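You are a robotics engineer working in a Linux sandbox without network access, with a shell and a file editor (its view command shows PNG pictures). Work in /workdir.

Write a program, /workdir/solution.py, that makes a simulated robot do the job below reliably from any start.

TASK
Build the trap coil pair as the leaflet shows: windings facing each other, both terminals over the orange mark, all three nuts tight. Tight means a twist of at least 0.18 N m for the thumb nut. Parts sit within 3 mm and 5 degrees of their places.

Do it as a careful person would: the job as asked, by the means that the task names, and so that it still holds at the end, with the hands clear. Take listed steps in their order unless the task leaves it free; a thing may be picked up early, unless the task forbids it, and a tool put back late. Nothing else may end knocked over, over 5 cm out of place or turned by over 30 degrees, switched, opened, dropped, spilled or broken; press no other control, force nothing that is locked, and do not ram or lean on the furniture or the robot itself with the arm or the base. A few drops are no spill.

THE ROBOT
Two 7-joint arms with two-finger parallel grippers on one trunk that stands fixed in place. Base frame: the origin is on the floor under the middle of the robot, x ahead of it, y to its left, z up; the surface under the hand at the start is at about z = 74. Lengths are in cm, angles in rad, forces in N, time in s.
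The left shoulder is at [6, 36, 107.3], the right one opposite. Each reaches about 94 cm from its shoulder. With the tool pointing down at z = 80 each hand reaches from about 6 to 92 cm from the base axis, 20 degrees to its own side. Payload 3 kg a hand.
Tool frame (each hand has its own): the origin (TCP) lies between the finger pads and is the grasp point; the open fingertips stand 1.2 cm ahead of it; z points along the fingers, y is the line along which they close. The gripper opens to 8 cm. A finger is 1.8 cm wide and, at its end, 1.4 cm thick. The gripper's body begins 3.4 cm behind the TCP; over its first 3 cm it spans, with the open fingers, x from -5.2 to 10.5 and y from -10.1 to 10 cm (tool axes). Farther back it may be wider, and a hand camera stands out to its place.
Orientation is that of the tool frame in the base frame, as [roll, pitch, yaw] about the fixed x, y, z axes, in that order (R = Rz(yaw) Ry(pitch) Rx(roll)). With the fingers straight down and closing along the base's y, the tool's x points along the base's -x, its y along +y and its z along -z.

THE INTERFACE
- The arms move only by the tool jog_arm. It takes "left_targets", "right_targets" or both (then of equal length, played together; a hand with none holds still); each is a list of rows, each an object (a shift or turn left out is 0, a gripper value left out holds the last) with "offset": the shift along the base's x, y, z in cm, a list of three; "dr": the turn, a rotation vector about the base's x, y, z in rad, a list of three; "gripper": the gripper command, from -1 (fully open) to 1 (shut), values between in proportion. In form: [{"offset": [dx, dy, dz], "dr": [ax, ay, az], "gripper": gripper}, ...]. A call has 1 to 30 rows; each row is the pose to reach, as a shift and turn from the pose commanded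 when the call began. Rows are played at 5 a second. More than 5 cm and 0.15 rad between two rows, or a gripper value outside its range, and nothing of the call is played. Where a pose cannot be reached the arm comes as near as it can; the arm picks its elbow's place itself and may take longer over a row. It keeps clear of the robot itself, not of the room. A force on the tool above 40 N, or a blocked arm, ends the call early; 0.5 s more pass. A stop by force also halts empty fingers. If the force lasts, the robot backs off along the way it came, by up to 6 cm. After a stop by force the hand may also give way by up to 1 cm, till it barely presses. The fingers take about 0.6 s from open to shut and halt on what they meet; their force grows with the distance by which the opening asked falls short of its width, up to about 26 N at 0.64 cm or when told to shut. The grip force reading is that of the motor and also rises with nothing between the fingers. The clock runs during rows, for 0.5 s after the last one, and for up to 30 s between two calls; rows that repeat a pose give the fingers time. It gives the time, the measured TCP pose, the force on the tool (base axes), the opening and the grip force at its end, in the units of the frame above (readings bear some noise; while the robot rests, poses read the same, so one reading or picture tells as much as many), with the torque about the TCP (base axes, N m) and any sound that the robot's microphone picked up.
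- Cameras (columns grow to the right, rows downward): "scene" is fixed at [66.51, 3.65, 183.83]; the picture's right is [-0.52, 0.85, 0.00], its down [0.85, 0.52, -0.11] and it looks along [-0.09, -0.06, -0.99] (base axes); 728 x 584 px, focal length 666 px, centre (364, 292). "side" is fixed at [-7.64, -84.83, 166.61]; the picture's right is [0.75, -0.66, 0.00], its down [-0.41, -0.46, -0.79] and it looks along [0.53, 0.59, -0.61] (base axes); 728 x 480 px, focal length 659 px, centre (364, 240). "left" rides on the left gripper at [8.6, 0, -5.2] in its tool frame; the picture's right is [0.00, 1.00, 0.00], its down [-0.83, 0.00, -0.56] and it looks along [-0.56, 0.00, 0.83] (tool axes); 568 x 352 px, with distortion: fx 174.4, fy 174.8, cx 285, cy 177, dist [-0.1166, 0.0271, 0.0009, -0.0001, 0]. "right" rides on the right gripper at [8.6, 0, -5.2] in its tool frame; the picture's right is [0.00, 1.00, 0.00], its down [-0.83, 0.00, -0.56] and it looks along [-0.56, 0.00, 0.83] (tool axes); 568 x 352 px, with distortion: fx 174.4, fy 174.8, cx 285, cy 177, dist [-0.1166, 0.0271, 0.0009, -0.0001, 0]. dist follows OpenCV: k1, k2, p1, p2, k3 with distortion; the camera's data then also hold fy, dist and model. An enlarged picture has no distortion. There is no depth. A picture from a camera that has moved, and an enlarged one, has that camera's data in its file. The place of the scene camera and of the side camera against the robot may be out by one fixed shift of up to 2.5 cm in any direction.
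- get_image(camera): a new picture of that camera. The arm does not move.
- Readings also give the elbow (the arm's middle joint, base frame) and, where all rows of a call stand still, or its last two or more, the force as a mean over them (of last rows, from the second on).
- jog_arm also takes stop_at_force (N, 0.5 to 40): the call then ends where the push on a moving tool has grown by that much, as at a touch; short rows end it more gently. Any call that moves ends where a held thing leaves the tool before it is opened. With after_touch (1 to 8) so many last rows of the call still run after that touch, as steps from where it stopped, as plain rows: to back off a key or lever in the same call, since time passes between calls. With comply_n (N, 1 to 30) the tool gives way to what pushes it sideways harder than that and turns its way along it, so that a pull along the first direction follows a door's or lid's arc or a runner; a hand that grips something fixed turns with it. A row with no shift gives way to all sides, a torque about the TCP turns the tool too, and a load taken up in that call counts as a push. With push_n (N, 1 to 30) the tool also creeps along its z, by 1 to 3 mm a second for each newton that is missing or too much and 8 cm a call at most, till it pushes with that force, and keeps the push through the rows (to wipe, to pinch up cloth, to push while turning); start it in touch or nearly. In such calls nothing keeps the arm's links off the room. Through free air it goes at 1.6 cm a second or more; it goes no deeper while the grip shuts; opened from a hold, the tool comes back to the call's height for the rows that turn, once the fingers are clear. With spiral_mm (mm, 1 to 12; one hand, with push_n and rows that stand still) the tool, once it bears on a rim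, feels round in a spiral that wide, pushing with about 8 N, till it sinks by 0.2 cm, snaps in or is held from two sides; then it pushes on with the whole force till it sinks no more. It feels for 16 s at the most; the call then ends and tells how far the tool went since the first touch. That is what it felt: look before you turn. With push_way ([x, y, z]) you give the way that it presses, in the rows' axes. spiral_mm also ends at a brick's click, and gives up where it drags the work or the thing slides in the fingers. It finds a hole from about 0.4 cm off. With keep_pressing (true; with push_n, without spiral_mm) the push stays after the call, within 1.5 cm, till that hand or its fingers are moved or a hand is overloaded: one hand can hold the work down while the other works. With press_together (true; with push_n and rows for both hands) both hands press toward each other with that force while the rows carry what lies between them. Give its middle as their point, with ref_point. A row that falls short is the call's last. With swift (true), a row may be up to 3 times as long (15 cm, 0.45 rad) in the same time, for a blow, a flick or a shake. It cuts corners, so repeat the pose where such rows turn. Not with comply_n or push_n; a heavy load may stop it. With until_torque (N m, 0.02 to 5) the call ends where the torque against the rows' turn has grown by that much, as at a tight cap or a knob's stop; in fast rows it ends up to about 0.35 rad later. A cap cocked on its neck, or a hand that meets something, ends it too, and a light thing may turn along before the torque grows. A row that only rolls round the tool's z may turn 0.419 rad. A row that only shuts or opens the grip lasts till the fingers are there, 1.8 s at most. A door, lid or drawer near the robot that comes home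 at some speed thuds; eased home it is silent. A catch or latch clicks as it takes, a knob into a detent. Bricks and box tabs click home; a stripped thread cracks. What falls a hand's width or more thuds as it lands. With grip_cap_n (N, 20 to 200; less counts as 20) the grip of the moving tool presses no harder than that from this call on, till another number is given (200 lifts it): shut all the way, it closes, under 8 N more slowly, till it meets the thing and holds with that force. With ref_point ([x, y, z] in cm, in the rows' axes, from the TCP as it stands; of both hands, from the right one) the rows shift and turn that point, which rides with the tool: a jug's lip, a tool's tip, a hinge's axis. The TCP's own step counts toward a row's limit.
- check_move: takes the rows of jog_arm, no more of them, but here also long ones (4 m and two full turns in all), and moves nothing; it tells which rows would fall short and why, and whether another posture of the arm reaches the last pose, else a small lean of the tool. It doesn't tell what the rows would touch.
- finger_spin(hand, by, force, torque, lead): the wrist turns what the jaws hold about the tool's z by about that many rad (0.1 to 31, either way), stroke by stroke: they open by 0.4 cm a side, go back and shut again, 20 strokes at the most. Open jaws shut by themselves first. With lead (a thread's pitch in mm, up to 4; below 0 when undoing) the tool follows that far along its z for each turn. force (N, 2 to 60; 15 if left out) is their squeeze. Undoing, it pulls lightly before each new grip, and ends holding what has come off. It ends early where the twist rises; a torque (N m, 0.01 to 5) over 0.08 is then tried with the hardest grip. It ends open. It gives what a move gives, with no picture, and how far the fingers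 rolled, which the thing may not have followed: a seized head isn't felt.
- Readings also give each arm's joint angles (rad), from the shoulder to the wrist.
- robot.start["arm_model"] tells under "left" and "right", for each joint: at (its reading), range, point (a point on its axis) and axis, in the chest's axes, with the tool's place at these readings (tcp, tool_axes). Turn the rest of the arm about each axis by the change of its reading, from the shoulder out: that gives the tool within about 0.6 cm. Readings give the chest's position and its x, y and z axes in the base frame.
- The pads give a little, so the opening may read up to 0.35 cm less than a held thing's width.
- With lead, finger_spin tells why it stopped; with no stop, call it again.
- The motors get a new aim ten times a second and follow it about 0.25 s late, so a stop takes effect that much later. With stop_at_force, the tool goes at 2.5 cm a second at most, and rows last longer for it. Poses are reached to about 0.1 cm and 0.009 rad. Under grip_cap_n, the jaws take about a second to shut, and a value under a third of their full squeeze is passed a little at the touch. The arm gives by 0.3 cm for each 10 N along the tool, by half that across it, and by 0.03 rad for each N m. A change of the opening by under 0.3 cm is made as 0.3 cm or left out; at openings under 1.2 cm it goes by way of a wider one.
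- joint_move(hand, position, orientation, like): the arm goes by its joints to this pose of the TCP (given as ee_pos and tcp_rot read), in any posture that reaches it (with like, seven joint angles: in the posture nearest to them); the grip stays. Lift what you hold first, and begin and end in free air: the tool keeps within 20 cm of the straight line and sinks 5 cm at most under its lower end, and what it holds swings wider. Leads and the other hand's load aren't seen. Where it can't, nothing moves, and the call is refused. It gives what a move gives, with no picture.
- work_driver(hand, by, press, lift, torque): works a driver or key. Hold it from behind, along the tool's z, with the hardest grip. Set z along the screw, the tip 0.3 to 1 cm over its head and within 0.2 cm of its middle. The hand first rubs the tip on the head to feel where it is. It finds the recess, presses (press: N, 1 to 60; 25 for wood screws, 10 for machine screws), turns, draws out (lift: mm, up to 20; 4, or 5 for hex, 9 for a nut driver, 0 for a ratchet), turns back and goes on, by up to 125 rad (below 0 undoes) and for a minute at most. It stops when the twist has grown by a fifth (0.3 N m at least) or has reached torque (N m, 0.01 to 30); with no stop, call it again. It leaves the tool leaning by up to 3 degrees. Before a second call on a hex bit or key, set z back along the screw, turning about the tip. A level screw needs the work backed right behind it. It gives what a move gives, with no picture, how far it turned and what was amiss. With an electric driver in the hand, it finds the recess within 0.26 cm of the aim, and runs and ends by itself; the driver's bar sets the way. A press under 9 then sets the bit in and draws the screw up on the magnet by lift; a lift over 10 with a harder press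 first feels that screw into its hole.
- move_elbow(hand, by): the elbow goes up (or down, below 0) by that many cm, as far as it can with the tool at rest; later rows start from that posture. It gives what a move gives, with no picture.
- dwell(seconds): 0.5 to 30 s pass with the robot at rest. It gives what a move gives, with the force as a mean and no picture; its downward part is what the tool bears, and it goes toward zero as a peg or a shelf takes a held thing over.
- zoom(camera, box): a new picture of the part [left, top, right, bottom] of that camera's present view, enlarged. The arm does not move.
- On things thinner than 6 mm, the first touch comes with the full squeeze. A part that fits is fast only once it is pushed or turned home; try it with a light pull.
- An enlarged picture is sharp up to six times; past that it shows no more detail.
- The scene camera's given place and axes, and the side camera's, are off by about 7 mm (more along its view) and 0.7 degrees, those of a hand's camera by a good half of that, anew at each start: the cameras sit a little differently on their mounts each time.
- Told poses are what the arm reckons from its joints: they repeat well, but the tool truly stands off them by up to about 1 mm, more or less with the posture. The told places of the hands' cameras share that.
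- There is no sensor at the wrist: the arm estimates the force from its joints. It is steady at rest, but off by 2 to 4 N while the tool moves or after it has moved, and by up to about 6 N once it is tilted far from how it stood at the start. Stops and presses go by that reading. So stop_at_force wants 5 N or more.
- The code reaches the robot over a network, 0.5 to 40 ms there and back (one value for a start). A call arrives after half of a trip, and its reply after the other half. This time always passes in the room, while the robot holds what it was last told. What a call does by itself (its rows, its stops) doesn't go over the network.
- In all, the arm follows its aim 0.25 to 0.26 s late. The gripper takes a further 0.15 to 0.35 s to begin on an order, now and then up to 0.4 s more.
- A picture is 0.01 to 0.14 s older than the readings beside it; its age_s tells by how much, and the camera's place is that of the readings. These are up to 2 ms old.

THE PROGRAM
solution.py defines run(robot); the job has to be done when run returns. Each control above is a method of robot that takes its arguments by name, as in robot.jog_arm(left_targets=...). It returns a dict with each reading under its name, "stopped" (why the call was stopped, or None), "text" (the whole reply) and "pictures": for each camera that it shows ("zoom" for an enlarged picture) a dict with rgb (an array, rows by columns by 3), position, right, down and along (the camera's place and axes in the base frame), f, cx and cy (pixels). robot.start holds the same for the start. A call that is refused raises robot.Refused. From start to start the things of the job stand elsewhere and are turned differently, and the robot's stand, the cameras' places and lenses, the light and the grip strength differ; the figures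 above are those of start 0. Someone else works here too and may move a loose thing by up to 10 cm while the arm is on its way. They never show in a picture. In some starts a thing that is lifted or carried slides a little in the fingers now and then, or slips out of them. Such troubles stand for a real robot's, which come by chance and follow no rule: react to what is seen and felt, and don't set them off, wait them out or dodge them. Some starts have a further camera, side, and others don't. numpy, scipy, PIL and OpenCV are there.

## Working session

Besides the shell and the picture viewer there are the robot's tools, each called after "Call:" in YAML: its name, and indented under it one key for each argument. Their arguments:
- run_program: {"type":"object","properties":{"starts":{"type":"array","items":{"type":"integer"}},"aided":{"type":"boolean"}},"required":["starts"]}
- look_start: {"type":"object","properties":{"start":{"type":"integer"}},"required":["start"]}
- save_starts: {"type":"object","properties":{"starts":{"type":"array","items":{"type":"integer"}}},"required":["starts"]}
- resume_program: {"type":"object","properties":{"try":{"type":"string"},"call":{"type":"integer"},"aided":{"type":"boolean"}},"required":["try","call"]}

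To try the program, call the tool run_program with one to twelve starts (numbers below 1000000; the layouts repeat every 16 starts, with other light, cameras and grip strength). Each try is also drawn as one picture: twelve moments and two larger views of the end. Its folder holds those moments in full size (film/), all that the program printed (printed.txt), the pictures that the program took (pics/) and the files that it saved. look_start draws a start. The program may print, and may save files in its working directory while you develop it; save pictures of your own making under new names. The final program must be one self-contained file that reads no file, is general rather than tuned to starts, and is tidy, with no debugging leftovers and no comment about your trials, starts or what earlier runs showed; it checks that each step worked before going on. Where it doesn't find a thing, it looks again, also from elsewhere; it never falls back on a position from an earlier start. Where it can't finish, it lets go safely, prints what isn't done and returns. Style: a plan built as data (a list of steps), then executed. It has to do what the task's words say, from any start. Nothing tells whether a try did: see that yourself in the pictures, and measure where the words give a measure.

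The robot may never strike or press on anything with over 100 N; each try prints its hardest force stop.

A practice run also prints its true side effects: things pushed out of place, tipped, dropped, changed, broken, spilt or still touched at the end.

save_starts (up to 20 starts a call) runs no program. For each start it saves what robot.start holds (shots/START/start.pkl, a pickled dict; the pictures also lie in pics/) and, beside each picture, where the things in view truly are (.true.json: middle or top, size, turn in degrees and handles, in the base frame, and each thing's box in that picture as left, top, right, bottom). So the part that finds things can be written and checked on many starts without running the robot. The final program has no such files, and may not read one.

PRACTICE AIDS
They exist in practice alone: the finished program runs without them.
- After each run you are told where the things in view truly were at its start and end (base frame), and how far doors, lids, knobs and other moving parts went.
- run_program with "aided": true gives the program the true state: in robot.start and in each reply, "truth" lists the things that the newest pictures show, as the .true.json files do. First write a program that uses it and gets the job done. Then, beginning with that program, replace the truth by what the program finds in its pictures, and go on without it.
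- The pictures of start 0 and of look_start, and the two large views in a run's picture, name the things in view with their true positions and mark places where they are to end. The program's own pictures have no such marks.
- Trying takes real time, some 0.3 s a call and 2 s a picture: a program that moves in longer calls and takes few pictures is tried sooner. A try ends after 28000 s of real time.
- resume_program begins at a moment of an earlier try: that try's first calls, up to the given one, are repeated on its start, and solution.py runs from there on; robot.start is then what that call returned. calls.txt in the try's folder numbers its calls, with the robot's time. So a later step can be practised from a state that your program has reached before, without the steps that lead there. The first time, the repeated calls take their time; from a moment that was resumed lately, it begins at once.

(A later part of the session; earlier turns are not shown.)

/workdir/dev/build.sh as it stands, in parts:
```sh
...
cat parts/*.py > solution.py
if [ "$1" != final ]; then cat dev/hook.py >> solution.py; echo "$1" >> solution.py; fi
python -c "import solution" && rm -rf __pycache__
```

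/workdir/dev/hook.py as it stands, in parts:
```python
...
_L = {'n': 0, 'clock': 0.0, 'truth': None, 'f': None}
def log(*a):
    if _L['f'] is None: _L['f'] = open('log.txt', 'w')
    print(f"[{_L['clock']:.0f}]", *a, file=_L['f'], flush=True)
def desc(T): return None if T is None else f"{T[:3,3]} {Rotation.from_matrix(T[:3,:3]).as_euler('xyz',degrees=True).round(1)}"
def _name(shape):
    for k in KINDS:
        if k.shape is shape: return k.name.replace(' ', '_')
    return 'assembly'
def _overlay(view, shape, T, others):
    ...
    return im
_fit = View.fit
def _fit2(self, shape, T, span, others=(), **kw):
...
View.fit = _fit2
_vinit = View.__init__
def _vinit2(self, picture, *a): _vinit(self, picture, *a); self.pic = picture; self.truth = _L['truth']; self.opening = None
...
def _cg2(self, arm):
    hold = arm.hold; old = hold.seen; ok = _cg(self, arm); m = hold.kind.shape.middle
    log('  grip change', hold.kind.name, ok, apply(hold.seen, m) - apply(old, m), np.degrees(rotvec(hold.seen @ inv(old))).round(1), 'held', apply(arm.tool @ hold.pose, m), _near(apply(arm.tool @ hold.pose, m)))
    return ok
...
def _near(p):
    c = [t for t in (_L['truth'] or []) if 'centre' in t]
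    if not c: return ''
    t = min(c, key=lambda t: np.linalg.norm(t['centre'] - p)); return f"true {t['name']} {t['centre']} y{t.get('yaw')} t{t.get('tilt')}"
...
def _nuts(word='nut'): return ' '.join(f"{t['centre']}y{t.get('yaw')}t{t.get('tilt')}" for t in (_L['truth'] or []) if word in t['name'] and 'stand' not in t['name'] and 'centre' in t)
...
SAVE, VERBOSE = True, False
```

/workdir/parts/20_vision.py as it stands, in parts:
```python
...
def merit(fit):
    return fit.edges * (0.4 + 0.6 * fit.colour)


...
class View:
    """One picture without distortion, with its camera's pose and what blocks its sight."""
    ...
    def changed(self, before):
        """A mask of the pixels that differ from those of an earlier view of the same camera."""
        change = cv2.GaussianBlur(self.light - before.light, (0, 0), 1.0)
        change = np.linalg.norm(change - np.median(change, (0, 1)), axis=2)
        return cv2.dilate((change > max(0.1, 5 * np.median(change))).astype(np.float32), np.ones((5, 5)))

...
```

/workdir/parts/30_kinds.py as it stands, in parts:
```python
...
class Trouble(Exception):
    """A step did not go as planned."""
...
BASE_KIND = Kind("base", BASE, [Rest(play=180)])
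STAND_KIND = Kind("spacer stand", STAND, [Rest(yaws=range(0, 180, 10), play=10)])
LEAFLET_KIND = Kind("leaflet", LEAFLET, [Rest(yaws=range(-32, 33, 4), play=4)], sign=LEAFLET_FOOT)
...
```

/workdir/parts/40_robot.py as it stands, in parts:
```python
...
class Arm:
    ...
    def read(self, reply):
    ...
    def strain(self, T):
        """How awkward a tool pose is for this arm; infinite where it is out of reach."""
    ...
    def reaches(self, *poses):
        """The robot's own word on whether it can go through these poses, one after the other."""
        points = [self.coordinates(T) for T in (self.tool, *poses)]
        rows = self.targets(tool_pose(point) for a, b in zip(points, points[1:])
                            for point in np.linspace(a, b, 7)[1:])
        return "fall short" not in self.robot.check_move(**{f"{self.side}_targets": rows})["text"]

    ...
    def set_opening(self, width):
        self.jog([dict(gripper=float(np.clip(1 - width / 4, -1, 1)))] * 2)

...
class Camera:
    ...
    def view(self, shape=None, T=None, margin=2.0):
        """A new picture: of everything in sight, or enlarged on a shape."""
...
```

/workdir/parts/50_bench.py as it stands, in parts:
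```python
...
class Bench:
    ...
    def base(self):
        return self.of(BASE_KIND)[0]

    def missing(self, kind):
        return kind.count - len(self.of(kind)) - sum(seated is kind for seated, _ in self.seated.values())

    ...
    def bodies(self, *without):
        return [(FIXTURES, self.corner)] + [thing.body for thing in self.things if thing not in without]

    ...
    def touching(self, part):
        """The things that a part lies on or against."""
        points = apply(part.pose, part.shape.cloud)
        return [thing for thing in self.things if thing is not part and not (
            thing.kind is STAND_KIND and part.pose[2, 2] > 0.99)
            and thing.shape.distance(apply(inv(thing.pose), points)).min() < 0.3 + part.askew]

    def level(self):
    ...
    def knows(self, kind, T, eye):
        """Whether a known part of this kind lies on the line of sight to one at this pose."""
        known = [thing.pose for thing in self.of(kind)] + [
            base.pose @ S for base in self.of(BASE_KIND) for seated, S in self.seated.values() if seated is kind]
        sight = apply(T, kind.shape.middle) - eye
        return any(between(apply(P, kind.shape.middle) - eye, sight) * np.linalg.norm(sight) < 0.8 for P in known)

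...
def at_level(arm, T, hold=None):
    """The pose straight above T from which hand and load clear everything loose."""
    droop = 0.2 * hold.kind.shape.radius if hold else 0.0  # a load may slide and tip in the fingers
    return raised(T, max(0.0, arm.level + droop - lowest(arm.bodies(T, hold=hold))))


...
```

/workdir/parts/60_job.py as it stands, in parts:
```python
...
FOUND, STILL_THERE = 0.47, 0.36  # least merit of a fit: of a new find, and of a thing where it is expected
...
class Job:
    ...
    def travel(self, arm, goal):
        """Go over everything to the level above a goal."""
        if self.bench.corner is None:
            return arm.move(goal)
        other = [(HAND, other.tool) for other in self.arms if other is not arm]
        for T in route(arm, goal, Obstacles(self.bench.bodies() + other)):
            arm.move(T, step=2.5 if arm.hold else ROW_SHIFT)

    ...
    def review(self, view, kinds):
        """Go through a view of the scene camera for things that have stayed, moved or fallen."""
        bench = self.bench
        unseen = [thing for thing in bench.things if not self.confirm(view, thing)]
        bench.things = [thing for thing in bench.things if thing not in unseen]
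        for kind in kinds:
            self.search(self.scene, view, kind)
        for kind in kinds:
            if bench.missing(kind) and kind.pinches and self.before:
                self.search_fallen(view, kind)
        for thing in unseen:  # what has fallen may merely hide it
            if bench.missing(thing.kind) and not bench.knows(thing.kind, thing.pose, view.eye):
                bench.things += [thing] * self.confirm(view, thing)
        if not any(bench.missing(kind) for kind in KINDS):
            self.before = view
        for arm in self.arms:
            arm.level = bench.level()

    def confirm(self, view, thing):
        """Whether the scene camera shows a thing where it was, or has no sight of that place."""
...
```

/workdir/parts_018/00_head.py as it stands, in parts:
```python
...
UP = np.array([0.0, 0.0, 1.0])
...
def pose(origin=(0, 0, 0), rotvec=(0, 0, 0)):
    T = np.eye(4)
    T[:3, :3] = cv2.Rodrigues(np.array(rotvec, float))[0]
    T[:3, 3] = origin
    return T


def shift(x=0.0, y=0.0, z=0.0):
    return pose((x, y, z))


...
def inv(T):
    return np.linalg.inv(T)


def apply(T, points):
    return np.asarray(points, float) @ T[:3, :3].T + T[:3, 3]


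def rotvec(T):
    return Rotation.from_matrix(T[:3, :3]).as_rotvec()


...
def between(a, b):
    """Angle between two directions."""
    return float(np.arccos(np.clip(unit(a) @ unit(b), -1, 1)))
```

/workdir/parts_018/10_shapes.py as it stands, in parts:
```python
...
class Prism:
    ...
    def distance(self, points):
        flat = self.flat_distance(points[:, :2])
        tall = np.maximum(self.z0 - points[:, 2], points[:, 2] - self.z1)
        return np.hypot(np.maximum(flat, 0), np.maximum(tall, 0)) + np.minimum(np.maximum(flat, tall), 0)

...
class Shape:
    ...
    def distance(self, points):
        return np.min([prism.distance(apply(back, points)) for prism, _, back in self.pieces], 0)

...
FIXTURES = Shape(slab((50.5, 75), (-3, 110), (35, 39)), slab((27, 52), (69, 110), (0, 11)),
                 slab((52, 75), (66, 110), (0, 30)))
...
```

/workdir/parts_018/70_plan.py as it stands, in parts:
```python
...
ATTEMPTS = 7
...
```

```bash
cd /workdir; python - <<'E'
def sub(f, old, new, n=1):
    s=open(f).read(); assert s.count(old)==n, (f, old, s.count(old)); open(f,'w').write(s.replace(old,new))
B,J,H='parts/50_bench.py','parts/60_job.py','dev/hook.py'
sub(B,'''        return [thing for thing in self.things if thing is not part and not (
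            thing.kind is STAND_KIND and part.pose[2, 2] > 0.99)
            and thing.shape.distance(apply(inv(thing.pose), points)).min() < 0.3 + part.askew]
''','''        return [thing for thing in self.things if thing is not part
                and thing.shape.distance(apply(inv(thing.pose), points)).min() < (1.3 if part.askew else 0.3)]
''')
sub(J,'''            if bench.missing(thing.kind) and not bench.knows(thing.kind, thing.pose, view.eye):
                bench.things += [thing] * self.confirm(view, thing)
''','''            if (bench.missing(thing.kind) and not bench.knows(thing.kind, thing.pose, view.eye)
                    and self.confirm(view, thing)):
                bench.things.append(thing)
''')
s=open(H).read()
a,b=s.index('_fit = View.fit'),s.index('_vinit = ')
s=s[:a]+'''def _logged(fn, mark):
    def g(self, shape, T, span, *a, **kw):
        if _L.get('inner'): return fn(self, shape, T, span, *a, **kw)
        others = a[0] if a else ()
        _L['inner'] = True
        try: t = time.process_time(); f = fn(self, shape, T, span, *a, **kw)
        finally: _L['inner'] = False
        who = next(n for n in (sys._getframe(k).f_code.co_name for k in (1, 2)) if not n.startswith('<'))
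        if who == 'confirm' and merit(f) > FOUND + .1: return f
        _L['n'] += 1; tag = f"{_L['n']:03d}_{who}{mark}_{_name(shape)}"
        cv2.imwrite(f'dbg_{tag}.jpg', _overlay(self, shape, f.pose if f.pose is not None else T, others)[..., ::-1])
        d = '' if f.pose is None else f"d{f.pose[:3,3]-T[:3,3]} r{np.degrees(rotvec(f.pose@inv(T))).round(1)}"
        if mark and f.pose is not None: d = f"mid {apply(f.pose, shape.middle)} tilt {np.degrees(between(f.pose[:3,2], UP)):.0f} {_near(apply(f.pose, shape.middle))}"
        log(' fit', tag, desc(f.pose), d, f'e{f.edges:.2f} c{f.colour:.2f} s{f.seen:.2f} m{merit(f):.2f} {time.process_time()-t:.1f}s')
        if SAVE:
            pickle.dump(dict(pic=self.pic, told=self.told, mount=inv(self.told) @ self.camera, mat=self.mat, tool=self.blockers[0][1] if self.blockers else None, opening=self.opening,
                         name=_name(shape), seated=[(k.name, S) for k, S in _L['job'].bench.seated.values()], T=T, span=span, kw=kw, fit=tuple(f), truth=self.truth,
                         others=[(_name(s) if s is not FIXTURES else 'fixtures', P) for s, P in (others or _L['job'].bench.bodies() if mark else others)]), open(f'dbg_{tag}.pkl', 'wb'))
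        return f
    return g
View.fit = _logged(View.fit, ''); View.fit_askew = _logged(View.fit_askew, '-askew')
_sf = Job.search_fallen
def _sf2(self, view, kind):
    _L['n'] += 1; tag = f"{_L['n']:03d}_fallen_{_name(kind.shape)}"; log(' search_fallen', tag, _nuts({'lower coil': 'trap', 'upper coil': 'trap'}.get(kind.name, kind.name)))
    cv2.imwrite(f'dbg_{tag}.jpg', np.hstack([view.rgb, (view.rgb * (0.25 + 0.75 * view.changed(self.before))[..., None]).astype(np.uint8)])[..., ::-1])
    pickle.dump(dict(pic=view.pic, before=self.before.pic, told=view.told, mount=inv(view.told) @ view.camera, mat=view.mat, tool=None, name=_name(kind.shape), truth=view.truth, corner=self.bench.corner,
                     seated=[(k.name, S) for k, S in self.bench.seated.values()], others=[(_name(s) if s is not FIXTURES else 'fixtures', P) for s, P in self.bench.bodies()]), open(f'dbg_{tag}.pkl', 'wb'))
    _sf(self, view, kind)
Job.search_fallen = _sf2
'''+s[b:]
open(H,'w').write(s)
sub(H,"old = hold.seen;","old = hold.pose;")
sub(H,"apply(hold.seen, m) - apply(old, m), np.degrees(rotvec(hold.seen @ inv(old)))","apply(hold.pose, m) - apply(old, m), np.degrees(rotvec(hold.pose @ inv(old)))")
open('dev/gremlin.py','w').write('''
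_ins = Job.insert
def _ins2(self, arm, seat):
    if 'rng' not in _L: _L['rng'] = np.random.default_rng(int(abs(self.robot.start['left_ee_pos'][0] * 1000 + self.robot.start['pictures']['scene']['rgb'].sum())) + SEED)
    rng, bench, hold = _L['rng'], self.bench, arm.hold; key = len(bench.seated)
    if _L.get('dropped') != key and rng.random() < CHANCE.get(hold.kind.name, 0):
        _L['dropped'] = key; mode = rng.choice(list(MODES), p=np.array(list(MODES.values())) / sum(MODES.values()))
        mid = apply(arm.tool @ hold.pose, hold.kind.shape.middle); r = hold.kind.shape.radius
        loose = [t for t in bench.things if t.kind not in (BASE_KIND, LEAFLET_KIND)]
        for _ in range(30):
            if mode == 'near': p = mid[:2] + rng.uniform(-3, 3, 2)
            elif mode == 'thing': p = loose[rng.integers(len(loose))].pose[:2, 3] + rng.uniform(-.6, .6, 2) * r
            else: p = bench.base.pose[:2, 3] + rng.uniform(-1, 1, 2) * (7 + .5 * r)
            T = at_level(arm, shift(*(p - mid[:2])) @ arm.tool, hold)
            if np.isfinite(arm.strain(T)) and arm.reaches(T):
                self.travel(arm, T); arm.hold = None; arm.set_opening(hold.width + 1.2); self.robot.dwell(seconds=2); self.cameras[arm].view()
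                log('DROP', hold.kind.name, mode, p, 'now', _nuts({'lower coil': 'trap', 'upper coil': 'trap'}.get(hold.kind.name, hold.kind.name)))
                raise Trouble('dropped on purpose')
    _ins(self, arm, seat)
Job.insert = _ins2
SEED, MODES = 0, dict(near=1, thing=1, base=1)
CHANCE = {'lower coil': .3, 'cell': .4, 'spacer': .4, 'upper coil': .5, 'nut': .6}
PLAN = PLAN[:12] + PLAN[-1:]; ATTEMPTS = 5
''')
E
dev/build.sh "$(cat dev/gremlin.py)"; cat dev/t9.py | head -40
```

```text
from dv import *
class R:
    Refused=Exception
    def __init__(s,k): s.start=pickle.load(open(f'/workdir/shots/{k}/start.pkl','rb'))
    def check_move(s,**k): return {'text':'every row is in reach'}
def true_bench(k):
    th={}
    for f in glob.glob(f'/workdir/shots/{k}/pics/*.true.json'):
        for t in json.load(open(f))['things']:
            if 'centre' in t: th[t['name'],tuple(t['centre'])]=t
    b=Bench(); 
    for t in th.values():
        n=t['name']; c=t['centre']; Y=turn(z=t.get('yaw',0)*DEG); P=shift(c[0],c[1],TABLE)
        if n=='coil base': b.things.append(Thing(BASE_KIND,P@Y@shift(0,-.5),BASE))
        if n=='trap coil':
            if t['tilt']>90: b.things.append(Thing(UPPER_COIL,P@Y@turn(z=np.pi)@shift(0,-.5),TURNED_COIL))
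            else: b.things.append(Thing(LOWER_COIL,P@Y@shift(0,-.5),COIL))
        if n=='science cell': b.things.append(Thing(CELL_KIND,P@Y,CELL))
        if n=='coil spacer': b.things.append(Thing(SPACER_KIND,raised(P,.8),SPACER))
        if n=='spacer stand': b.things.append(Thing(STAND_KIND,P@Y,STAND))
        if n=='thumb nut': b.things.append(Thing(NUT_KIND,P,NUT))
        if n=='coil leaflet': b.things.append(Thing(LEAFLET_KIND,P@Y@turn(z=np.pi/2)@shift(-9.6),LEAFLET))
        if n=='green plug' and (b.corner is None or c[1]-73.2<b.corner[1,3]): b.corner=shift(c[0]-23.1,c[1]-73.2,TABLE)
    return b
if __name__=='__main__':
  for k in map(int,sys.argv[1:]):
    b=true_bench(k)
    if b.corner is None or not b.of(BASE_KIND): print(k,'incomplete'); continue
    job=Job(R(k)); job.bench=b
    for a in job.arms: a.tool=a.home
    out=[]; t=time.time()
    for st in PLAN[3:12]:
        name,kind,seat=st.arguments; parts=b.of(kind)
        if parts:
            for part in sorted(parts, key=lambda part: -np.hypot(*part.pose[:2, 3])):
                m=best_move(b,job.arms,part,seat_target(b.without(part),kind,seat))
                if m.arm: break
            out.append(f'{m.arm.side[0]}{m.cost:.1f}/{lean_of(m.grasp)/DEG:.0f}' if m.arm else 'NONE')
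            if m.arm: b.things.remove(m.part)
        else: out.append('?')
```

```bash
cd /workdir/dev; (python t9.py 0 1 2 3 4 5 6 7 > /tmp/a.txt 2>&1 &  python t9.py 8 9 10 11 12 13 14 15 > /tmp/b.txt 2>&1; wait); cat /tmp/a.txt /tmp/b.txt
```

```text
0 ['l3.5/10', 'l0.9/10', 'l0.6/10', 'l0.2/0', 'l0.2/0', 'r0.8/0', 'r2.7/24', 'r0.3/0', 'r0.8/10'] [3.4 3.4 3.4] 1 9.6s
1 ['l5.0/10', 'r1.4/10', 'l3.1/17', 'l1.2/10', 'l2.4/10', 'r0.8/0', 'r4.4/17', 'l0.5/0', 'r0.3/0'] [4.  3.4 3.4] 0 7.5s
2 ['l3.4/10', 'r0.8/10', 'l0.2/0', 'l0.3/0', 'r0.5/0', 'r0.8/0', 'r0.3/0', 'r0.3/0', 'r0.5/0'] [3.4 3.4 3.4] 1 11.4s
3 ['l3.5/10', 'r1.1/0', 'l0.2/0', 'l0.3/0', 'l0.4/0', 'r0.8/0', 'r0.4/0', 'r0.3/0', 'r0.7/10'] [3.4 3.4 3.4] 0 11.1s
4 ['l3.5/10', 'r1.1/0', 'l0.2/0', 'r0.6/0', 'r0.2/0', 'r0.8/0', 'r0.3/0', 'r0.5/0', 'r0.3/0'] [3.4 3.4 3.4] 1 11.0s
5 ['l4.3/10', 'r1.1/0', 'l0.6/0', 'l1.6/10', 'l1.8/10', 'r0.9/0', 'r0.3/0', 'r0.6/0', 'r0.4/0'] [3.4 3.4 3.6] 0 8.3s
6 ['l3.8/10', 'r0.8/10', 'l0.5/0', 'l0.2/0', 'r0.5/0', 'r0.8/0', 'r0.4/0', 'r1.3/10', 'r0.3/0'] [3.4 3.4 3.4] 0 9.4s
7 ['l3.7/10', 'r0.7/10', 'l0.7/10', 'l0.2/0', 'l0.7/10', 'r0.8/0', 'r0.9/10', 'r0.3/0', 'r0.3/0'] [3.4 3.4 3.4] 0 7.4s
8 ['l3.5/10', 'l1.0/10', 'l0.7/10', 'l0.7/0', 'l1.0/10', 'r0.8/0', 'r1.0/10', 'r1.5/10', 'r0.3/0'] [3.8 3.4 3.4] 0 7.5s
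9 ['l3.5/10', 'l0.9/10', 'l0.2/0', 'l0.2/0', 'l0.2/0', 'r0.8/0', 'r0.3/0', 'r0.3/0', 'r0.3/0'] [3.4 3.4 3.4] 0 8.7s
10 ['l4.0/10', 'r0.8/10', 'l0.6/10', 'l0.2/0', 'l0.4/0', 'r0.8/0', 'r0.3/0', 'r0.3/0', 'r0.3/0'] [3.4 3.4 3.4] 1 11.0s
11 ['l5.2/10', 'l0.6/10', 'l0.8/10', 'l0.5/0', 'l0.4/0', 'r0.8/0', 'r1.3/10', 'r0.3/0', 'r0.3/0'] [3.4 3.4 3.4] 0 9.5s
12 ['l3.7/10', 'l0.8/10', 'l0.2/0', 'l0.2/0', 'l0.2/0', 'r0.8/0', 'r0.9/10', 'l0.3/0', 'r0.3/0'] [3.4 3.4 3.4] 1 8.0s
13 ['l3.8/10', 'l0.7/10', 'l1.1/10', 'l1.0/10', 'l0.4/0', 'r1.1/0', 'r0.4/0', 'r1.0/10', 'r2.2/17'] [3.4 3.4 3.4] 0 9.8s
14 ['l3.6/10', 'r1.1/0', 'l0.6/0', 'r1.3/10', 'r0.8/10', 'r0.8/0', 'r0.3/0', 'r1.0/0', 'r0.3/0'] [3.4 3.4 3.4] 0 9.2s
15 ['l3.6/10', 'l0.6/10', 'l0.7/10', 'l0.5/0', 'l0.9/0', 'r0.8/0', 'r0.3/0', 'r0.3/0', 'r0.4/0'] [3.4 3.4 3.4] 0 8.2s
```

Call:
run_program:
  starts: [0,1,2,3,4,5,6,7,8,9,10,11]
  aided: true

```text
start 0: the program ran to its end; ended at 222 s after 935 calls; force stops 0; side effects: none; picture: runs/020_start0/film.png
truly, at the start (base frame, cm): coil base middle [56.6, -2.9, 79.2], turned -101.0 degrees; trap coil middle [52.1, 23.1, 74.9], turned 139.0 degrees; science cell middle [43.4, 0.1, 76.8], turned 53.0 degrees; trap coil middle [52.4, -22.1, 74.9], turned 85.0 degrees; coil spacer middle [67.6, 24.4, 77.9], turned -90.0 degrees; coil spacer middle [67.6, 19.6, 77.9], turned -90.0 degrees; coil spacer middle [67.5, 14.8, 77.9], turned -90.0 degrees; thumb nut middle [65.1, -29.2, 74.7], turned 28.0 degrees; thumb nut middle [81.3, -30.1, 74.7], turned -62.0 degrees; thumb nut middle [68.9, -10.4, 74.7], turned 52.0 degrees; spacer stand middle [67.6, 19.6, 75.1], turned -90.0 degrees; green plug middle [58.1, 35.2, 74.6], turned -90.0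 degrees; green plug middle [58.1, 41.8, 74.6], turned -90.0 degrees; green patch lead middle [47.1, 38.5, 74.3]; coil leaflet middle [84.0, -3.6, 87.3], turned -96.0 degrees; red plug middle [58.1, 49.2, 74.6], turned -90.0 degrees
truly, at the end (base frame, cm): coil base middle [56.5, -2.9, 79.2], turned -101.0 degrees; trap coil middle [56.6, -3.0, 76.4], turned -101.0 degrees; science cell middle [48.1, -12.7, 75.4], turned 27.0 degrees; trap coil middle [52.4, -22.1, 74.9], turned 85.0 degrees; coil spacer middle [67.6, 24.4, 77.9], turned -90.0 degrees; coil spacer middle [67.6, 19.6, 77.9], turned -90.0 degrees; coil spacer middle [67.5, 14.8, 77.9], turned -90.0 degrees; thumb nut middle [65.1, -29.2, 74.7], turned 28.0 degrees; thumb nut middle [81.3, -30.1, 74.7], turned -62.0 degrees; thumb nut middle [68.9, -10.4, 74.7], turned 52.0 degrees; red patch lead middle [47.1, 52.5, 74.3]; green patch lead middle [47.1, 38.5, 74.3]; red plug middle [58.1, 49.2, 74.6], turned -90.0 degrees; red plug middle [58.1, 55.8, 74.6], turned -90.0 degrees; green plug middle [58.1, 41.8, 74.6], turned -90.0 degrees; green plug middle [58.1, 35.2, 74.6], turned -90.0 degrees
put on the cell: dropped on purpose
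put on the cell: neither hand can take the cell
put on the cell: neither hand can take the cell
put on the cell: neither hand can take the cell
put on the cell: neither hand can take the cell
Not done: put on the cell; put on spacer 1; put on spacer 2; put on spacer 3; put on the upper coil; put on nut 1; put on nut 2; put on nut 3; take the hands away

start 1: the program ran to its end; ended at 969 s after 1807 calls; force stops 0; side effects: none; picture: runs/020_start1/film.png
truly, at the start (base frame, cm): coil base middle [72.1, -8.3, 79.2], turned -79.0 degrees; trap coil middle [65.1, 17.2, 74.9], turned -102.0 degrees; science cell middle [80.5, -25.0, 76.8], turned 114.0 degrees; trap coil middle [61.7, -28.7, 74.9], turned 80.0 degrees; coil spacer middle [80.8, 16.4, 77.9], turned -64.0 degrees; coil spacer middle [83.0, 12.1, 77.9], turned -64.0 degrees; coil spacer middle [85.1, 7.8, 77.9], turned -64.0 degrees; thumb nut middle [86.0, -10.1, 74.7], turned -113.0 degrees; thumb nut middle [72.0, 5.7, 74.7], turned 37.0 degrees; thumb nut middle [55.6, -9.9, 74.7], turned 24.0 degrees; green patch lead middle [62.1, 33.5, 74.3]; green plug middle [73.1, 30.2, 74.6], turned -90.0 degrees
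truly, at the end (base frame, cm): coil base middle [72.0, -8.5, 79.2], turned -77.0 degrees; trap coil middle [72.1, -8.6, 76.4], turned -78.0 degrees; science cell middle [71.5, -8.6, 77.7], turned -77.0 degrees; trap coil middle [84.4, -4.3, 75.6], turned 105.0 degrees; coil spacer middle [69.7, -14.6, 79.1], turned -43.0 degrees; coil spacer middle [77.5, -7.3, 79.1], turned -101.0 degrees; coil spacer middle [67.3, -4.0, 79.1], turned -115.0 degrees; thumb nut middle [86.1, -10.3, 74.7], turned -112.0 degrees; thumb nut middle [72.0, 5.7, 74.7], turned 37.0 degrees; thumb nut middle [55.6, -9.9, 74.7], turned 24.0 degrees; red patch lead middle [62.1, 47.5, 74.3]; green patch lead middle [62.1, 33.5, 74.3]; red plug middle [73.1, 50.8, 74.6], turned -90.0 degrees; red plug middle [73.1, 44.2, 74.6], turned -90.0 degrees
put on the lower coil: the lower coil slipped out of the left hand
put on the lower coil: the lower coil slipped out of the left hand
put on the lower coil: the lower coil cannot be put in its place as it is held
put on spacer 1: dropped on purpose
put on spacer 2: dropped on purpose
put on spacer 3: dropped on purpose
put on the upper coil: dropped on purpose
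put on the upper coil: neither hand can take the upper coil
put on the upper coil: neither hand can take the upper coil
put on the upper coil: neither hand can take the upper coil
put on the upper coil: neither hand can take the upper coil
Not done: put on the upper coil; put on nut 1; put on nut 2; put on nut 3; take the hands away

start 2: the program ran to its end; ended at 702 s after 1229 calls; force stops 0; side effects: none; picture: runs/020_start2/film.png
truly, at the start (base frame, cm): coil base middle [55.1, -4.8, 79.2], turned -94.0 degrees; trap coil middle [54.0, 18.3, 74.9], turned -45.0 degrees; science cell middle [38.7, -8.8, 76.8], turned -121.0 degrees; trap coil middle [53.2, -27.0, 74.9], turned 84.0 degrees; coil spacer middle [72.6, 9.9, 77.9], turned -90.0 degrees; coil spacer middle [72.6, 5.1, 77.9], turned -90.0 degrees; coil spacer middle [72.6, 0.3, 77.9], turned -90.0 degrees; thumb nut middle [67.0, -15.9, 74.7], turned -175.0 degrees; thumb nut middle [66.4, 4.8, 74.7], turned -159.0 degrees; thumb nut middle [68.7, -21.2, 74.7], turned 18.0 degrees; green plug middle [58.1, 30.2, 74.6], turned -90.0 degrees; green plug middle [58.1, 36.8, 74.6], turned -90.0 degrees; green patch lead middle [47.1, 33.5, 74.3]; coil leaflet middle [89.7, -13.3, 87.3], turned -98.0 degrees; red plug middle [58.1, 44.2, 74.6], turned -90.0 degrees; spacer stand middle [72.6, 5.1, 75.1], turned -90.0 degrees
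truly, at the end (base frame, cm): coil base middle [55.1, -4.8, 79.2], turned -94.0 degrees; trap coil middle [55.1, -4.9, 76.4], turned -94.0 degrees; science cell middle [54.6, -4.8, 77.7], turned -4.0 degrees; trap coil middle [53.2, -27.0, 74.9], turned 84.0 degrees; coil spacer middle [43.8, 17.0, 74.8], turned -45.0 degrees; coil spacer middle [60.8, -5.2, 79.1], turned -92.0 degrees; coil spacer middle [78.6, 1.1, 74.8], turned -28.0 degrees; thumb nut middle [67.0, -15.9, 74.7], turned -175.0 degrees; thumb nut middle [66.4, 4.8, 74.7], turned -159.0 degrees; thumb nut middle [68.7, -21.2, 74.7], turned 18.0 degrees; red patch lead middle [47.1, 47.5, 74.3]; red plug middle [58.1, 50.8, 74.6], turned -90.0 degrees; red plug middle [58.1, 44.2, 74.6], turned -90.0 degrees; green patch lead middle [47.1, 33.5, 74.3]; green plug middle [58.1, 36.8, 74.6], turned -90.0 degrees; green plug middle [58.1, 30.2, 74.6], turned -90.0 degrees
calibrate the left camera: the lower coil is not where it was
put on spacer 1: dropped on purpose
put on spacer 1: there is no room to take the spacer
put on spacer 2: dropped on purpose
put on spacer 2: there is no free way for the left hand
put on spacer 2: there is no free way for the left hand
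put on spacer 2: there is no free way for the left hand
put on spacer 2: there is no free way for the left hand
Not done: put on spacer 2; put on spacer 3; put on the upper coil; put on nut 1; put on nut 2; put on nut 3; take the hands away

start 3: the program ran to its end; ended at 604 s after 1400 calls; force stops 0; side effects: none; picture: runs/020_start3/film.png
truly, at the start (base frame, cm): coil base middle [54.2, -6.8, 79.2], turned -7.0 degrees; trap coil middle [54.9, 14.4, 74.9], turned -63.0 degrees; science cell middle [65.7, -18.8, 76.8], turned -111.0 degrees; trap coil middle [54.5, -26.9, 74.9], turned 84.0 degrees; coil spacer middle [71.7, 15.5, 77.9], turned -109.0 degrees; coil spacer middle [70.1, 11.0, 77.9], turned -109.0 degrees; coil spacer middle [68.5, 6.5, 77.9], turned -109.0 degrees; thumb nut middle [67.7, -24.3, 74.7], turned -133.0 degrees; thumb nut middle [72.3, -4.7, 74.7], turned 107.0 degrees; thumb nut middle [39.0, -27.0, 74.7], turned -33.0 degrees; green plug middle [58.1, 30.2, 74.6], turned -90.0 degrees; green plug middle [58.1, 36.8, 74.6], turned -90.0 degrees; green patch lead middle [47.1, 33.5, 74.3]; red plug middle [58.1, 44.2, 74.6], turned -90.0 degrees; spacer stand middle [70.1, 11.0, 75.1], turned -109.0 degrees; red patch lead middle [47.1, 47.5, 74.3]
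truly, at the end (base frame, cm): coil base middle [54.2, -6.8, 79.2], turned -7.0 degrees; trap coil middle [54.1, -6.8, 76.4], turned -7.0 degrees; science cell middle [54.1, -7.3, 77.7], turned -97.0 degrees; trap coil middle [54.5, -26.9, 74.9], turned 84.0 degrees; coil spacer middle [75.8, 8.3, 74.8], turned -64.0 degrees; coil spacer middle [54.8, -1.2, 79.1], turned -126.0 degrees; coil spacer middle [48.4, -9.8, 79.1], turned -125.0 degrees; thumb nut middle [67.7, -24.3, 74.7], turned -133.0 degrees; thumb nut middle [72.3, -4.7, 74.7], turned 107.0 degrees; thumb nut middle [39.0, -27.0, 74.7], turned -33.0 degrees; red patch lead middle [47.1, 47.5, 74.3]; red plug middle [58.1, 50.8, 74.6], turned -90.0 degrees; red plug middle [58.1, 44.2, 74.6], turned -90.0 degrees; green patch lead middle [47.1, 33.5, 74.3]; green plug middle [58.1, 36.8, 74.6], turned -90.0 degrees; green plug middle [58.1, 30.2, 74.6], turned -90.0 degrees
put on spacer 1: dropped on purpose
put on spacer 3: neither hand can take the spacer
put on spacer 3: neither hand can take the spacer
put on spacer 3: neither hand can take the spacer
put on spacer 3: neither hand can take the spacer
put on spacer 3: neither hand can take the spacer
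Not done: put on spacer 3; put on the upper coil; put on nut 1; put on nut 2; put on nut 3; take the hands away

start 4: the program ran to its end; ended at 878 s after 2057 calls; force stops 0; side effects: coil nut2 on the floor; picture: runs/020_start4/film.png
truly, at the start (base frame, cm): coil base middle [52.6, -10.0, 79.2], turned 4.0 degrees; trap coil middle [53.0, 14.3, 74.9], turned -71.0 degrees; science cell middle [71.0, -29.2, 76.8], turned 159.0 degrees; trap coil middle [51.3, -28.2, 74.9], turned 99.0 degrees; coil spacer middle [71.7, 10.6, 77.9], turned -118.0 degrees; coil spacer middle [69.5, 6.3, 77.9], turned -118.0 degrees; coil spacer middle [67.2, 2.1, 77.9], turned -118.0 degrees; thumb nut middle [38.4, -2.9, 74.7], turned 163.0 degrees; thumb nut middle [65.2, -16.2, 74.7], turned 156.0 degrees; thumb nut middle [70.7, -9.1, 74.7], turned -174.0 degrees; spacer stand middle [69.5, 6.3, 75.1], turned -118.0 degrees; coil leaflet middle [89.8, -5.5, 87.3], turned -86.0 degrees; green plug middle [58.1, 30.2, 74.6], turned -90.0 degrees; green plug middle [58.1, 36.8, 74.6], turned -90.0 degrees
truly, at the end (base frame, cm): coil base middle [52.6, -10.1, 79.2], turned 4.0 degrees; trap coil middle [52.7, -10.1, 76.4], turned 4.0 degrees; science cell middle [52.7, -10.6, 77.7], turned -176.0 degrees; trap coil middle [52.6, -10.0, 81.8], turned -176.0 degrees; coil spacer middle [52.3, -4.4, 79.1], turned -128.0 degrees; coil spacer middle [47.5, -14.0, 79.1], turned -115.0 degrees; coil spacer middle [58.2, -13.3, 79.1], turned -131.0 degrees; thumb nut middle [52.7, -9.7, 81.2], turned 169.0 degrees; thumb nut middle [52.3, -4.4, 84.0], turned -125.0 degrees; thumb nut middle [99.2, 16.5, 0.7], turned 135.0 degrees; red patch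 lead middle [47.1, 47.5, 74.3]; red plug middle [58.1, 50.8, 74.6], turned -90.0 degrees; red plug middle [58.1, 44.2, 74.6], turned -90.0 degrees; green patch lead middle [47.1, 33.5, 74.3]; green plug middle [58.1, 36.8, 74.6], turned -90.0 degrees; green plug middle [58.1, 30.2, 74.6], turned -90.0 degrees
put on the upper coil: dropped on purpose
put on nut 1: dropped on purpose
put on nut 2: dropped on purpose
put on nut 2: neither hand can take the nut
put on nut 2: neither hand can take the nut
put on nut 2: neither hand can take the nut
put on nut 2: neither hand can take the nut
Not done: put on nut 2; put on nut 3; take the hands away

start 5: the program ran to its end; ended at 389 s after 1893 calls; force stops 0; side effects: none; picture: runs/020_start5/film.png
truly, at the start (base frame, cm): coil base middle [68.2, -8.2, 79.2], turned 29.0 degrees; trap coil middle [57.7, 17.7, 74.9], turned -49.0 degrees; science cell middle [52.6, -33.3, 76.8], turned -76.0 degrees; trap coil middle [64.6, -28.6, 74.9], turned 76.0 degrees; coil spacer middle [79.7, 16.0, 77.9], turned -96.0 degrees; coil spacer middle [79.2, 11.2, 77.9], turned -96.0 degrees; coil spacer middle [78.7, 6.4, 77.9], turned -96.0 degrees; thumb nut middle [76.7, -28.5, 74.7], turned 136.0 degrees; thumb nut middle [80.0, -22.9, 74.7], turned -121.0 degrees; thumb nut middle [77.2, -34.8, 74.7], turned 141.0 degrees; green plug middle [63.1, 30.2, 74.6], turned -90.0 degrees; spacer stand middle [79.2, 11.2, 75.1], turned -96.0 degrees; green patch lead middle [52.1, 33.5, 74.3]; green plug middle [63.1, 36.8, 74.6], turned -90.0 degrees; red plug middle [63.1, 44.2, 74.6], turned -90.0 degrees
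truly, at the end (base frame, cm): coil base middle [68.2, -8.2, 79.2], turned 29.0 degrees; trap coil middle [68.2, -8.2, 76.4], turned 29.0 degrees; science cell middle [67.6, -21.5, 75.4], turned 82.0 degrees; trap coil middle [64.6, -28.6, 74.9], turned 76.0 degrees; coil spacer middle [79.7, 16.0, 77.9], turned -96.0 degrees; coil spacer middle [79.2, 11.2, 77.9], turned -96.0 degrees; coil spacer middle [78.7, 6.4, 77.9], turned -96.0 degrees; thumb nut middle [76.7, -28.5, 74.7], turned 136.0 degrees; thumb nut middle [80.0, -22.9, 74.7], turned -121.0 degrees; thumb nut middle [77.2, -34.8, 74.7], turned 141.0 degrees; red patch lead middle [52.1, 47.5, 74.3]; green patch lead middle [52.1, 33.5, 74.3]; red plug middle [63.1, 50.8, 74.6], turned -90.0 degrees; red plug middle [63.1, 44.2, 74.6], turned -90.0 degrees; green plug middle [63.1, 36.8, 74.6], turned -90.0 degrees; green plug middle [63.1, 30.2, 74.6], turned -90.0 degrees
put on the cell: dropped on purpose
put on the cell: neither hand can take the cell
put on the cell: neither hand can take the cell
put on the cell: neither hand can take the cell
put on the cell: neither hand can take the cell
Not done: put on the cell; put on spacer 1; put on spacer 2; put on spacer 3; put on the upper coil; put on nut 1; put on nut 2; put on nut 3; take the hands away

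start 6: the program ran to its end; ended at 402 s after 1510 calls; force stops 0; side effects: none; picture: runs/020_start6/film.png
truly, at the start (base frame, cm): coil base middle [57.2, -9.3, 79.2], turned -99.0 degrees; trap coil middle [56.6, 13.4, 74.9], turned -4.0 degrees; science cell middle [43.1, -0.1, 76.8], turned 14.0 degrees; trap coil middle [55.9, -27.8, 74.9], turned 81.0 degrees; coil spacer middle [72.5, 14.5, 77.9], turned -114.0 degrees; coil spacer middle [70.5, 10.1, 77.9], turned -114.0 degrees; coil spacer middle [68.6, 5.8, 77.9], turned -114.0 degrees; thumb nut middle [70.4, -7.9, 74.7], turned 180.0 degrees; thumb nut middle [39.9, -22.2, 74.7], turned -3.0 degrees; thumb nut middle [45.0, -9.0, 74.7], turned -141.0 degrees; green plug middle [58.1, 30.2, 74.6], turned -90.0 degrees; spacer stand middle [70.5, 10.1, 75.1], turned -114.0 degrees; green patch lead middle [47.1, 33.5, 74.3]; green plug middle [58.1, 36.8, 74.6], turned -90.0 degrees; red plug middle [58.1, 44.2, 74.6], turned -90.0 degrees
truly, at the end (base frame, cm): 
put on the upper coil: dropped on purpose
put on the upper coil: neither hand can take the upper coil
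put on the upper coil: neither hand can take the upper coil
put on the upper coil: neither hand can take the upper coil
put on the upper coil: neither hand can take the upper coil
Not done: put on the upper coil; put on nut 1; put on nut 2; put on nut 3; take the hands away

start 7: the program ran to its end; ended at 1099 s after 2101 calls; force stops 0; side effects: none; picture: runs/020_start7/film.png
truly, at the start (base frame, cm): coil base middle [65.1, -3.6, 79.2], turned -104.0 degrees; trap coil middle [58.9, 18.5, 74.9], turned 122.0 degrees; science cell middle [47.3, 3.0, 76.8], turned 35.0 degrees; trap coil middle [62.2, -23.2, 74.9], turned 82.0 degrees; coil spacer middle [74.0, 22.6, 77.9], turned -71.0 degrees; coil spacer middle [75.5, 18.0, 77.9], turned -71.0 degrees; coil spacer middle [77.1, 13.5, 77.9], turned -71.0 degrees; thumb nut middle [45.6, -10.4, 74.7], turned -145.0 degrees; thumb nut middle [74.2, -20.9, 74.7], turned -147.0 degrees; thumb nut middle [78.8, -10.4, 74.7], turned 87.0 degrees; green plug middle [63.1, 35.2, 74.6], turned -90.0 degrees; spacer stand middle [75.5, 18.0, 75.1], turned -71.0 degrees; green plug middle [63.1, 41.8, 74.6], turned -90.0 degrees; green patch lead middle [52.1, 38.5, 74.3]; red plug middle [63.1, 49.2, 74.6], turned -90.0 degrees
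truly, at the end (base frame, cm): coil base middle [65.1, -3.6, 79.2], turned -104.0 degrees; trap coil middle [65.2, -3.6, 76.4], turned -104.0 degrees; science cell middle [64.7, -3.4, 77.7], turned 165.0 degrees; trap coil middle [65.2, -3.6, 81.8], turned 76.0 degrees; coil spacer middle [63.0, 2.5, 79.1], turned -89.0 degrees; coil spacer middle [70.6, -5.0, 79.1], turned -74.0 degrees; coil spacer middle [60.3, -7.9, 79.1], turned -34.0 degrees; thumb nut middle [65.8, -3.7, 81.2], turned -156.0 degrees; thumb nut middle [70.7, -5.0, 84.0], turned -163.0 degrees; thumb nut middle [63.4, -19.8, 74.7], turned -83.0 degrees; red patch lead middle [52.1, 52.5, 74.3]; green patch lead middle [52.1, 38.5, 74.3]; red plug middle [63.1, 49.2, 74.6], turned -90.0 degrees; red plug middle [63.1, 55.8, 74.6], turned -90.0 degrees; green plug middle [63.1, 41.8, 74.6], turned -90.0 degrees; green plug middle [63.1, 35.2, 74.6], turned -90.0 degrees
put on the cell: the cell is not where it was
put on spacer 1: dropped on purpose
put on nut 1: dropped on purpose
put on nut 2: the nut lies otherwise than it seemed
put on nut 2: dropped on purpose
put on nut 2: neither hand can take the nut
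put on nut 2: neither hand can take the nut
put on nut 2: neither hand can take the nut
Not done: put on nut 2; put on nut 3; take the hands away

start 8: the program ran to its end; ended at 943 s after 1086 calls; force stops 0; side effects: none; picture: runs/020_start8/film.png
truly, at the start (base frame, cm): coil base middle [67.3, 0.6, 79.2], turned -92.0 degrees; trap coil middle [58.7, 24.2, 74.9], turned -146.0 degrees; science cell middle [55.4, 8.7, 76.8], turned -154.0 degrees; trap coil middle [69.8, -18.6, 74.9], turned 76.0 degrees; coil spacer middle [78.6, 15.7, 77.9], turned -85.0 degrees; coil spacer middle [79.0, 10.9, 77.9], turned -85.0 degrees; coil spacer middle [79.4, 6.1, 77.9], turned -85.0 degrees; thumb nut middle [81.8, -20.1, 74.7], turned 90.0 degrees; thumb nut middle [81.7, -8.9, 74.7], turned 72.0 degrees; thumb nut middle [55.4, -14.7, 74.7], turned 156.0 degrees; green patch lead middle [57.1, 43.5, 74.3]; green plug middle [68.1, 40.2, 74.6], turned -90.0 degrees
truly, at the end (base frame, cm): coil base middle [67.3, 0.6, 79.2], turned -92.0 degrees; trap coil middle [67.3, 0.6, 76.4], turned -93.0 degrees; science cell middle [66.8, 0.6, 77.7], turned 88.0 degrees; trap coil middle [67.2, 0.5, 81.8], turned 88.0 degrees; coil spacer middle [72.9, 0.4, 79.1], turned -60.0 degrees; coil spacer middle [63.4, -4.6, 79.1], turned 115.0 degrees; coil spacer middle [63.9, 6.1, 79.1], turned -152.0 degrees; thumb nut middle [55.9, -14.4, 76.1], turned 90.0 degrees; thumb nut middle [72.9, 0.3, 84.0], turned 99.0 degrees; thumb nut middle [55.4, -14.7, 74.7], turned 156.0 degrees; red patch lead middle [57.1, 57.5, 74.3]; green patch lead middle [57.1, 43.5, 74.3]; red plug middle [68.1, 54.2, 74.6], turned -90.0 degrees; green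 plug middle [68.1, 46.8, 74.6], turned -90.0 degrees; red plug middle [68.1, 60.8, 74.6], turned -90.0 degrees; green plug middle [68.1, 40.2, 74.6], turned -90.0 degrees
put on spacer 2: dropped on purpose
put on spacer 3: the spacer is not where it was
put on nut 1: dropped on purpose
put on nut 2: the nut lies otherwise than it seemed
put on nut 2: the nut lies otherwise than it seemed
put on nut 2: the nut lies otherwise than it seemed
put on nut 2: the nut lies otherwise than it seemed
put on nut 2: the nut lies otherwise than it seemed
Not done: put on nut 2; put on nut 3; take the hands away

start 9: the program ran to its end; ended at 1125 s after 1413 calls; force stops 0; side effects: none; picture: runs/020_start9/film.png
truly, at the start (base frame, cm): coil base middle [60.3, 2.6, 79.2], turned -66.0 degrees; trap coil middle [49.6, 30.4, 74.9], turned -97.0 degrees; science cell middle [45.2, 5.2, 76.8], turned 17.0 degrees; trap coil middle [54.0, -17.1, 74.9], turned 89.0 degrees; coil spacer middle [62.1, 26.7, 77.9], turned -71.0 degrees; coil spacer middle [63.7, 22.2, 77.9], turned -71.0 degrees; coil spacer middle [65.2, 17.6, 77.9], turned -71.0 degrees; thumb nut middle [46.1, -7.1, 74.7], turned 57.0 degrees; thumb nut middle [44.1, -23.5, 74.7], turned -93.0 degrees; thumb nut middle [68.5, -15.8, 74.7], turned -113.0 degrees; green plug middle [58.1, 40.2, 74.6], turned -90.0 degrees; spacer stand middle [63.7, 22.2, 75.1], turned -71.0 degrees; green patch lead middle [47.1, 43.5, 74.3]; green plug middle [58.1, 46.8, 74.6], turned -90.0 degrees; red plug middle [58.1, 54.2, 74.6], turned -90.0 degrees; red patch lead middle [47.1, 57.5, 74.3]
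truly, at the end (base frame, cm): coil base middle [60.3, 2.6, 79.2], turned -66.0 degrees; trap coil middle [60.3, 2.6, 76.4], turned -66.0 degrees; science cell middle [59.8, 2.4, 77.7], turned -156.0 degrees; trap coil middle [60.3, 2.6, 81.8], turned 114.0 degrees; coil spacer middle [65.5, 4.9, 79.1], turned -92.0 degrees; coil spacer middle [54.8, 6.0, 79.1], turned -96.0 degrees; coil spacer middle [59.2, -3.8, 79.1], turned -43.0 degrees; thumb nut middle [54.8, 6.0, 84.0], turned 110.0 degrees; thumb nut middle [61.4, 4.8, 83.4], turned -93.0 degrees; thumb nut middle [65.5, 4.9, 84.0], turned -150.0 degrees; red patch lead middle [47.1, 57.5, 74.3]; green patch lead middle [47.1, 43.5, 74.3]; red plug middle [58.1, 54.2, 74.6], turned -90.0 degrees; green plug middle [58.1, 46.8, 74.6], turned -90.0 degrees; red plug middle [58.1, 60.8, 74.6], turned -90.0 degrees; green plug middle [58.1, 40.2, 74.6], turned -90.0 degrees
put on the lower coil: the lower coil is not where it was
put on spacer 1: dropped on purpose
put on spacer 2: dropped on purpose
put on spacer 3: dropped on purpose
put on the upper coil: dropped on purpose
put on nut 2: dropped on purpose
put on nut 3: the nut is not where it was
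put on nut 3: the nut is not where it was
put on nut 3: the nut is not where it was
put on nut 3: the nut is not where it was
put on nut 3: the nut is not where it was
Not done: put on nut 3; take the hands away

start 10: the program ran to its end; ended at 329 s after 1021 calls; force stops 0; side effects: none; picture: runs/020_start10/film.png
truly, at the start (base frame, cm): coil base middle [57.3, -6.1, 79.2], turned -96.0 degrees; trap coil middle [55.0, 17.5, 74.9], turned -17.0 degrees; science cell middle [70.0, -14.8, 76.8], turned 64.0 degrees; trap coil middle [56.7, -24.6, 74.9], turned 96.0 degrees; coil spacer middle [72.1, 20.0, 77.9], turned -106.0 degrees; coil spacer middle [70.8, 15.4, 77.9], turned -106.0 degrees; coil spacer middle [69.5, 10.8, 77.9], turned -106.0 degrees; thumb nut middle [43.1, -7.8, 74.7], turned -6.0 degrees; thumb nut middle [77.7, -31.3, 74.7], turned 21.0 degrees; thumb nut middle [68.2, -24.6, 74.7], turned -16.0 degrees; spacer stand middle [70.8, 15.4, 75.1], turned -106.0 degrees; green plug middle [58.1, 30.2, 74.6], turned -90.0 degrees; green plug middle [58.1, 36.8, 74.6], turned -90.0 degrees; green patch lead middle [47.1, 33.5, 74.3]; coil leaflet middle [87.7, 1.5, 87.3], turned -93.0 degrees; red plug middle [58.1, 44.2, 74.6], turned -90.0 degrees
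truly, at the end (base frame, cm): coil base middle [57.3, -6.1, 79.2], turned -96.0 degrees; trap coil middle [57.3, -6.1, 76.4], turned -96.0 degrees; science cell middle [46.3, 17.0, 75.4], turned 90.0 degrees; trap coil middle [56.7, -24.6, 74.9], turned 96.0 degrees; coil spacer middle [72.1, 20.0, 77.9], turned -106.0 degrees; coil spacer middle [70.8, 15.4, 77.9], turned -106.0 degrees; coil spacer middle [69.5, 10.8, 77.9], turned -106.0 degrees; thumb nut middle [43.1, -7.8, 74.7], turned -6.0 degrees; thumb nut middle [77.7, -31.3, 74.7], turned 21.0 degrees; thumb nut middle [68.2, -24.6, 74.7], turned -16.0 degrees; red patch lead middle [47.1, 47.5, 74.3]; red plug middle [58.1, 50.8, 74.6], turned -90.0 degrees; red plug middle [58.1, 44.2, 74.6], turned -90.0 degrees; green patch lead middle [47.1, 33.5, 74.3]; green plug middle [58.1, 36.8, 74.6], turned -90.0 degrees; green plug middle [58.1, 30.2, 74.6], turned -90.0 degrees
put on the lower coil: dropped on purpose
put on the cell: the cell is not where it was
put on the cell: dropped on purpose
put on the cell: neither hand can take the cell
put on the cell: neither hand can take the cell
put on the cell: neither hand can take the cell
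Not done: put on the cell; put on spacer 1; put on spacer 2; put on spacer 3; put on the upper coil; put on nut 1; put on nut 2; put on nut 3; take the hands away

start 11: the program ran to its end; ended at 563 s after 1515 calls; force stops 0; side effects: none; picture: runs/020_start11/film.png
truly, at the start (base frame, cm): coil base middle [53.0, 5.6, 79.2], turned 5.0 degrees; trap coil middle [60.9, 23.7, 74.9], turned -170.0 degrees; science cell middle [71.0, 2.6, 76.8], turned -119.0 degrees; trap coil middle [66.0, -21.4, 74.9], turned 72.0 degrees; coil spacer middle [81.3, 18.9, 77.9], turned -121.0 degrees; coil spacer middle [78.8, 14.7, 77.9], turned -121.0 degrees; coil spacer middle [76.3, 10.6, 77.9], turned -121.0 degrees; thumb nut middle [66.1, -4.6, 74.7], turned -167.0 degrees; thumb nut middle [80.4, -12.2, 74.7], turned -105.0 degrees; thumb nut middle [53.5, -15.6, 74.7], turned -159.0 degrees; green patch lead middle [52.1, 38.5, 74.3]; green plug middle [63.1, 35.2, 74.6], turned -90.0 degrees; green plug middle [63.1, 41.8, 74.6], turned -90.0 degrees
truly, at the end (base frame, cm): coil base middle [53.0, 5.6, 79.2], turned 5.0 degrees; trap coil middle [53.0, 5.6, 76.4], turned 5.0 degrees; science cell middle [53.0, 5.1, 77.7], turned -85.0 degrees; trap coil middle [66.0, -21.4, 74.9], turned 72.0 degrees; coil spacer middle [47.7, 10.1, 78.6], turned -121.0 degrees; coil spacer middle [52.5, 11.3, 79.1], turned -114.0 degrees; coil spacer middle [48.0, 1.5, 79.1], turned -129.0 degrees; thumb nut middle [66.1, -4.6, 74.7], turned -167.0 degrees; thumb nut middle [80.4, -12.2, 74.7], turned -105.0 degrees; thumb nut middle [53.5, -15.6, 74.7], turned -159.0 degrees; red patch lead middle [52.1, 52.5, 74.3]; green patch lead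 middle [52.1, 38.5, 74.3]; red plug middle [63.1, 49.2, 74.6], turned -90.0 degrees; red plug middle [63.1, 55.8, 74.6], turned -90.0 degrees; green plug middle [63.1, 41.8, 74.6], turned -90.0 degrees; green plug middle [63.1, 35.2, 74.6], turned -90.0 degrees
put on the cell: the cell is not where it was
put on spacer 1: dropped on purpose
put on spacer 3: neither hand can take the spacer
put on spacer 3: neither hand can take the spacer
put on spacer 3: neither hand can take the spacer
put on spacer 3: neither hand can take the spacer
put on spacer 3: neither hand can take the spacer
Not done: put on spacer 3; put on the upper coil; put on nut 1; put on nut 2; put on nut 3; take the hands away
```

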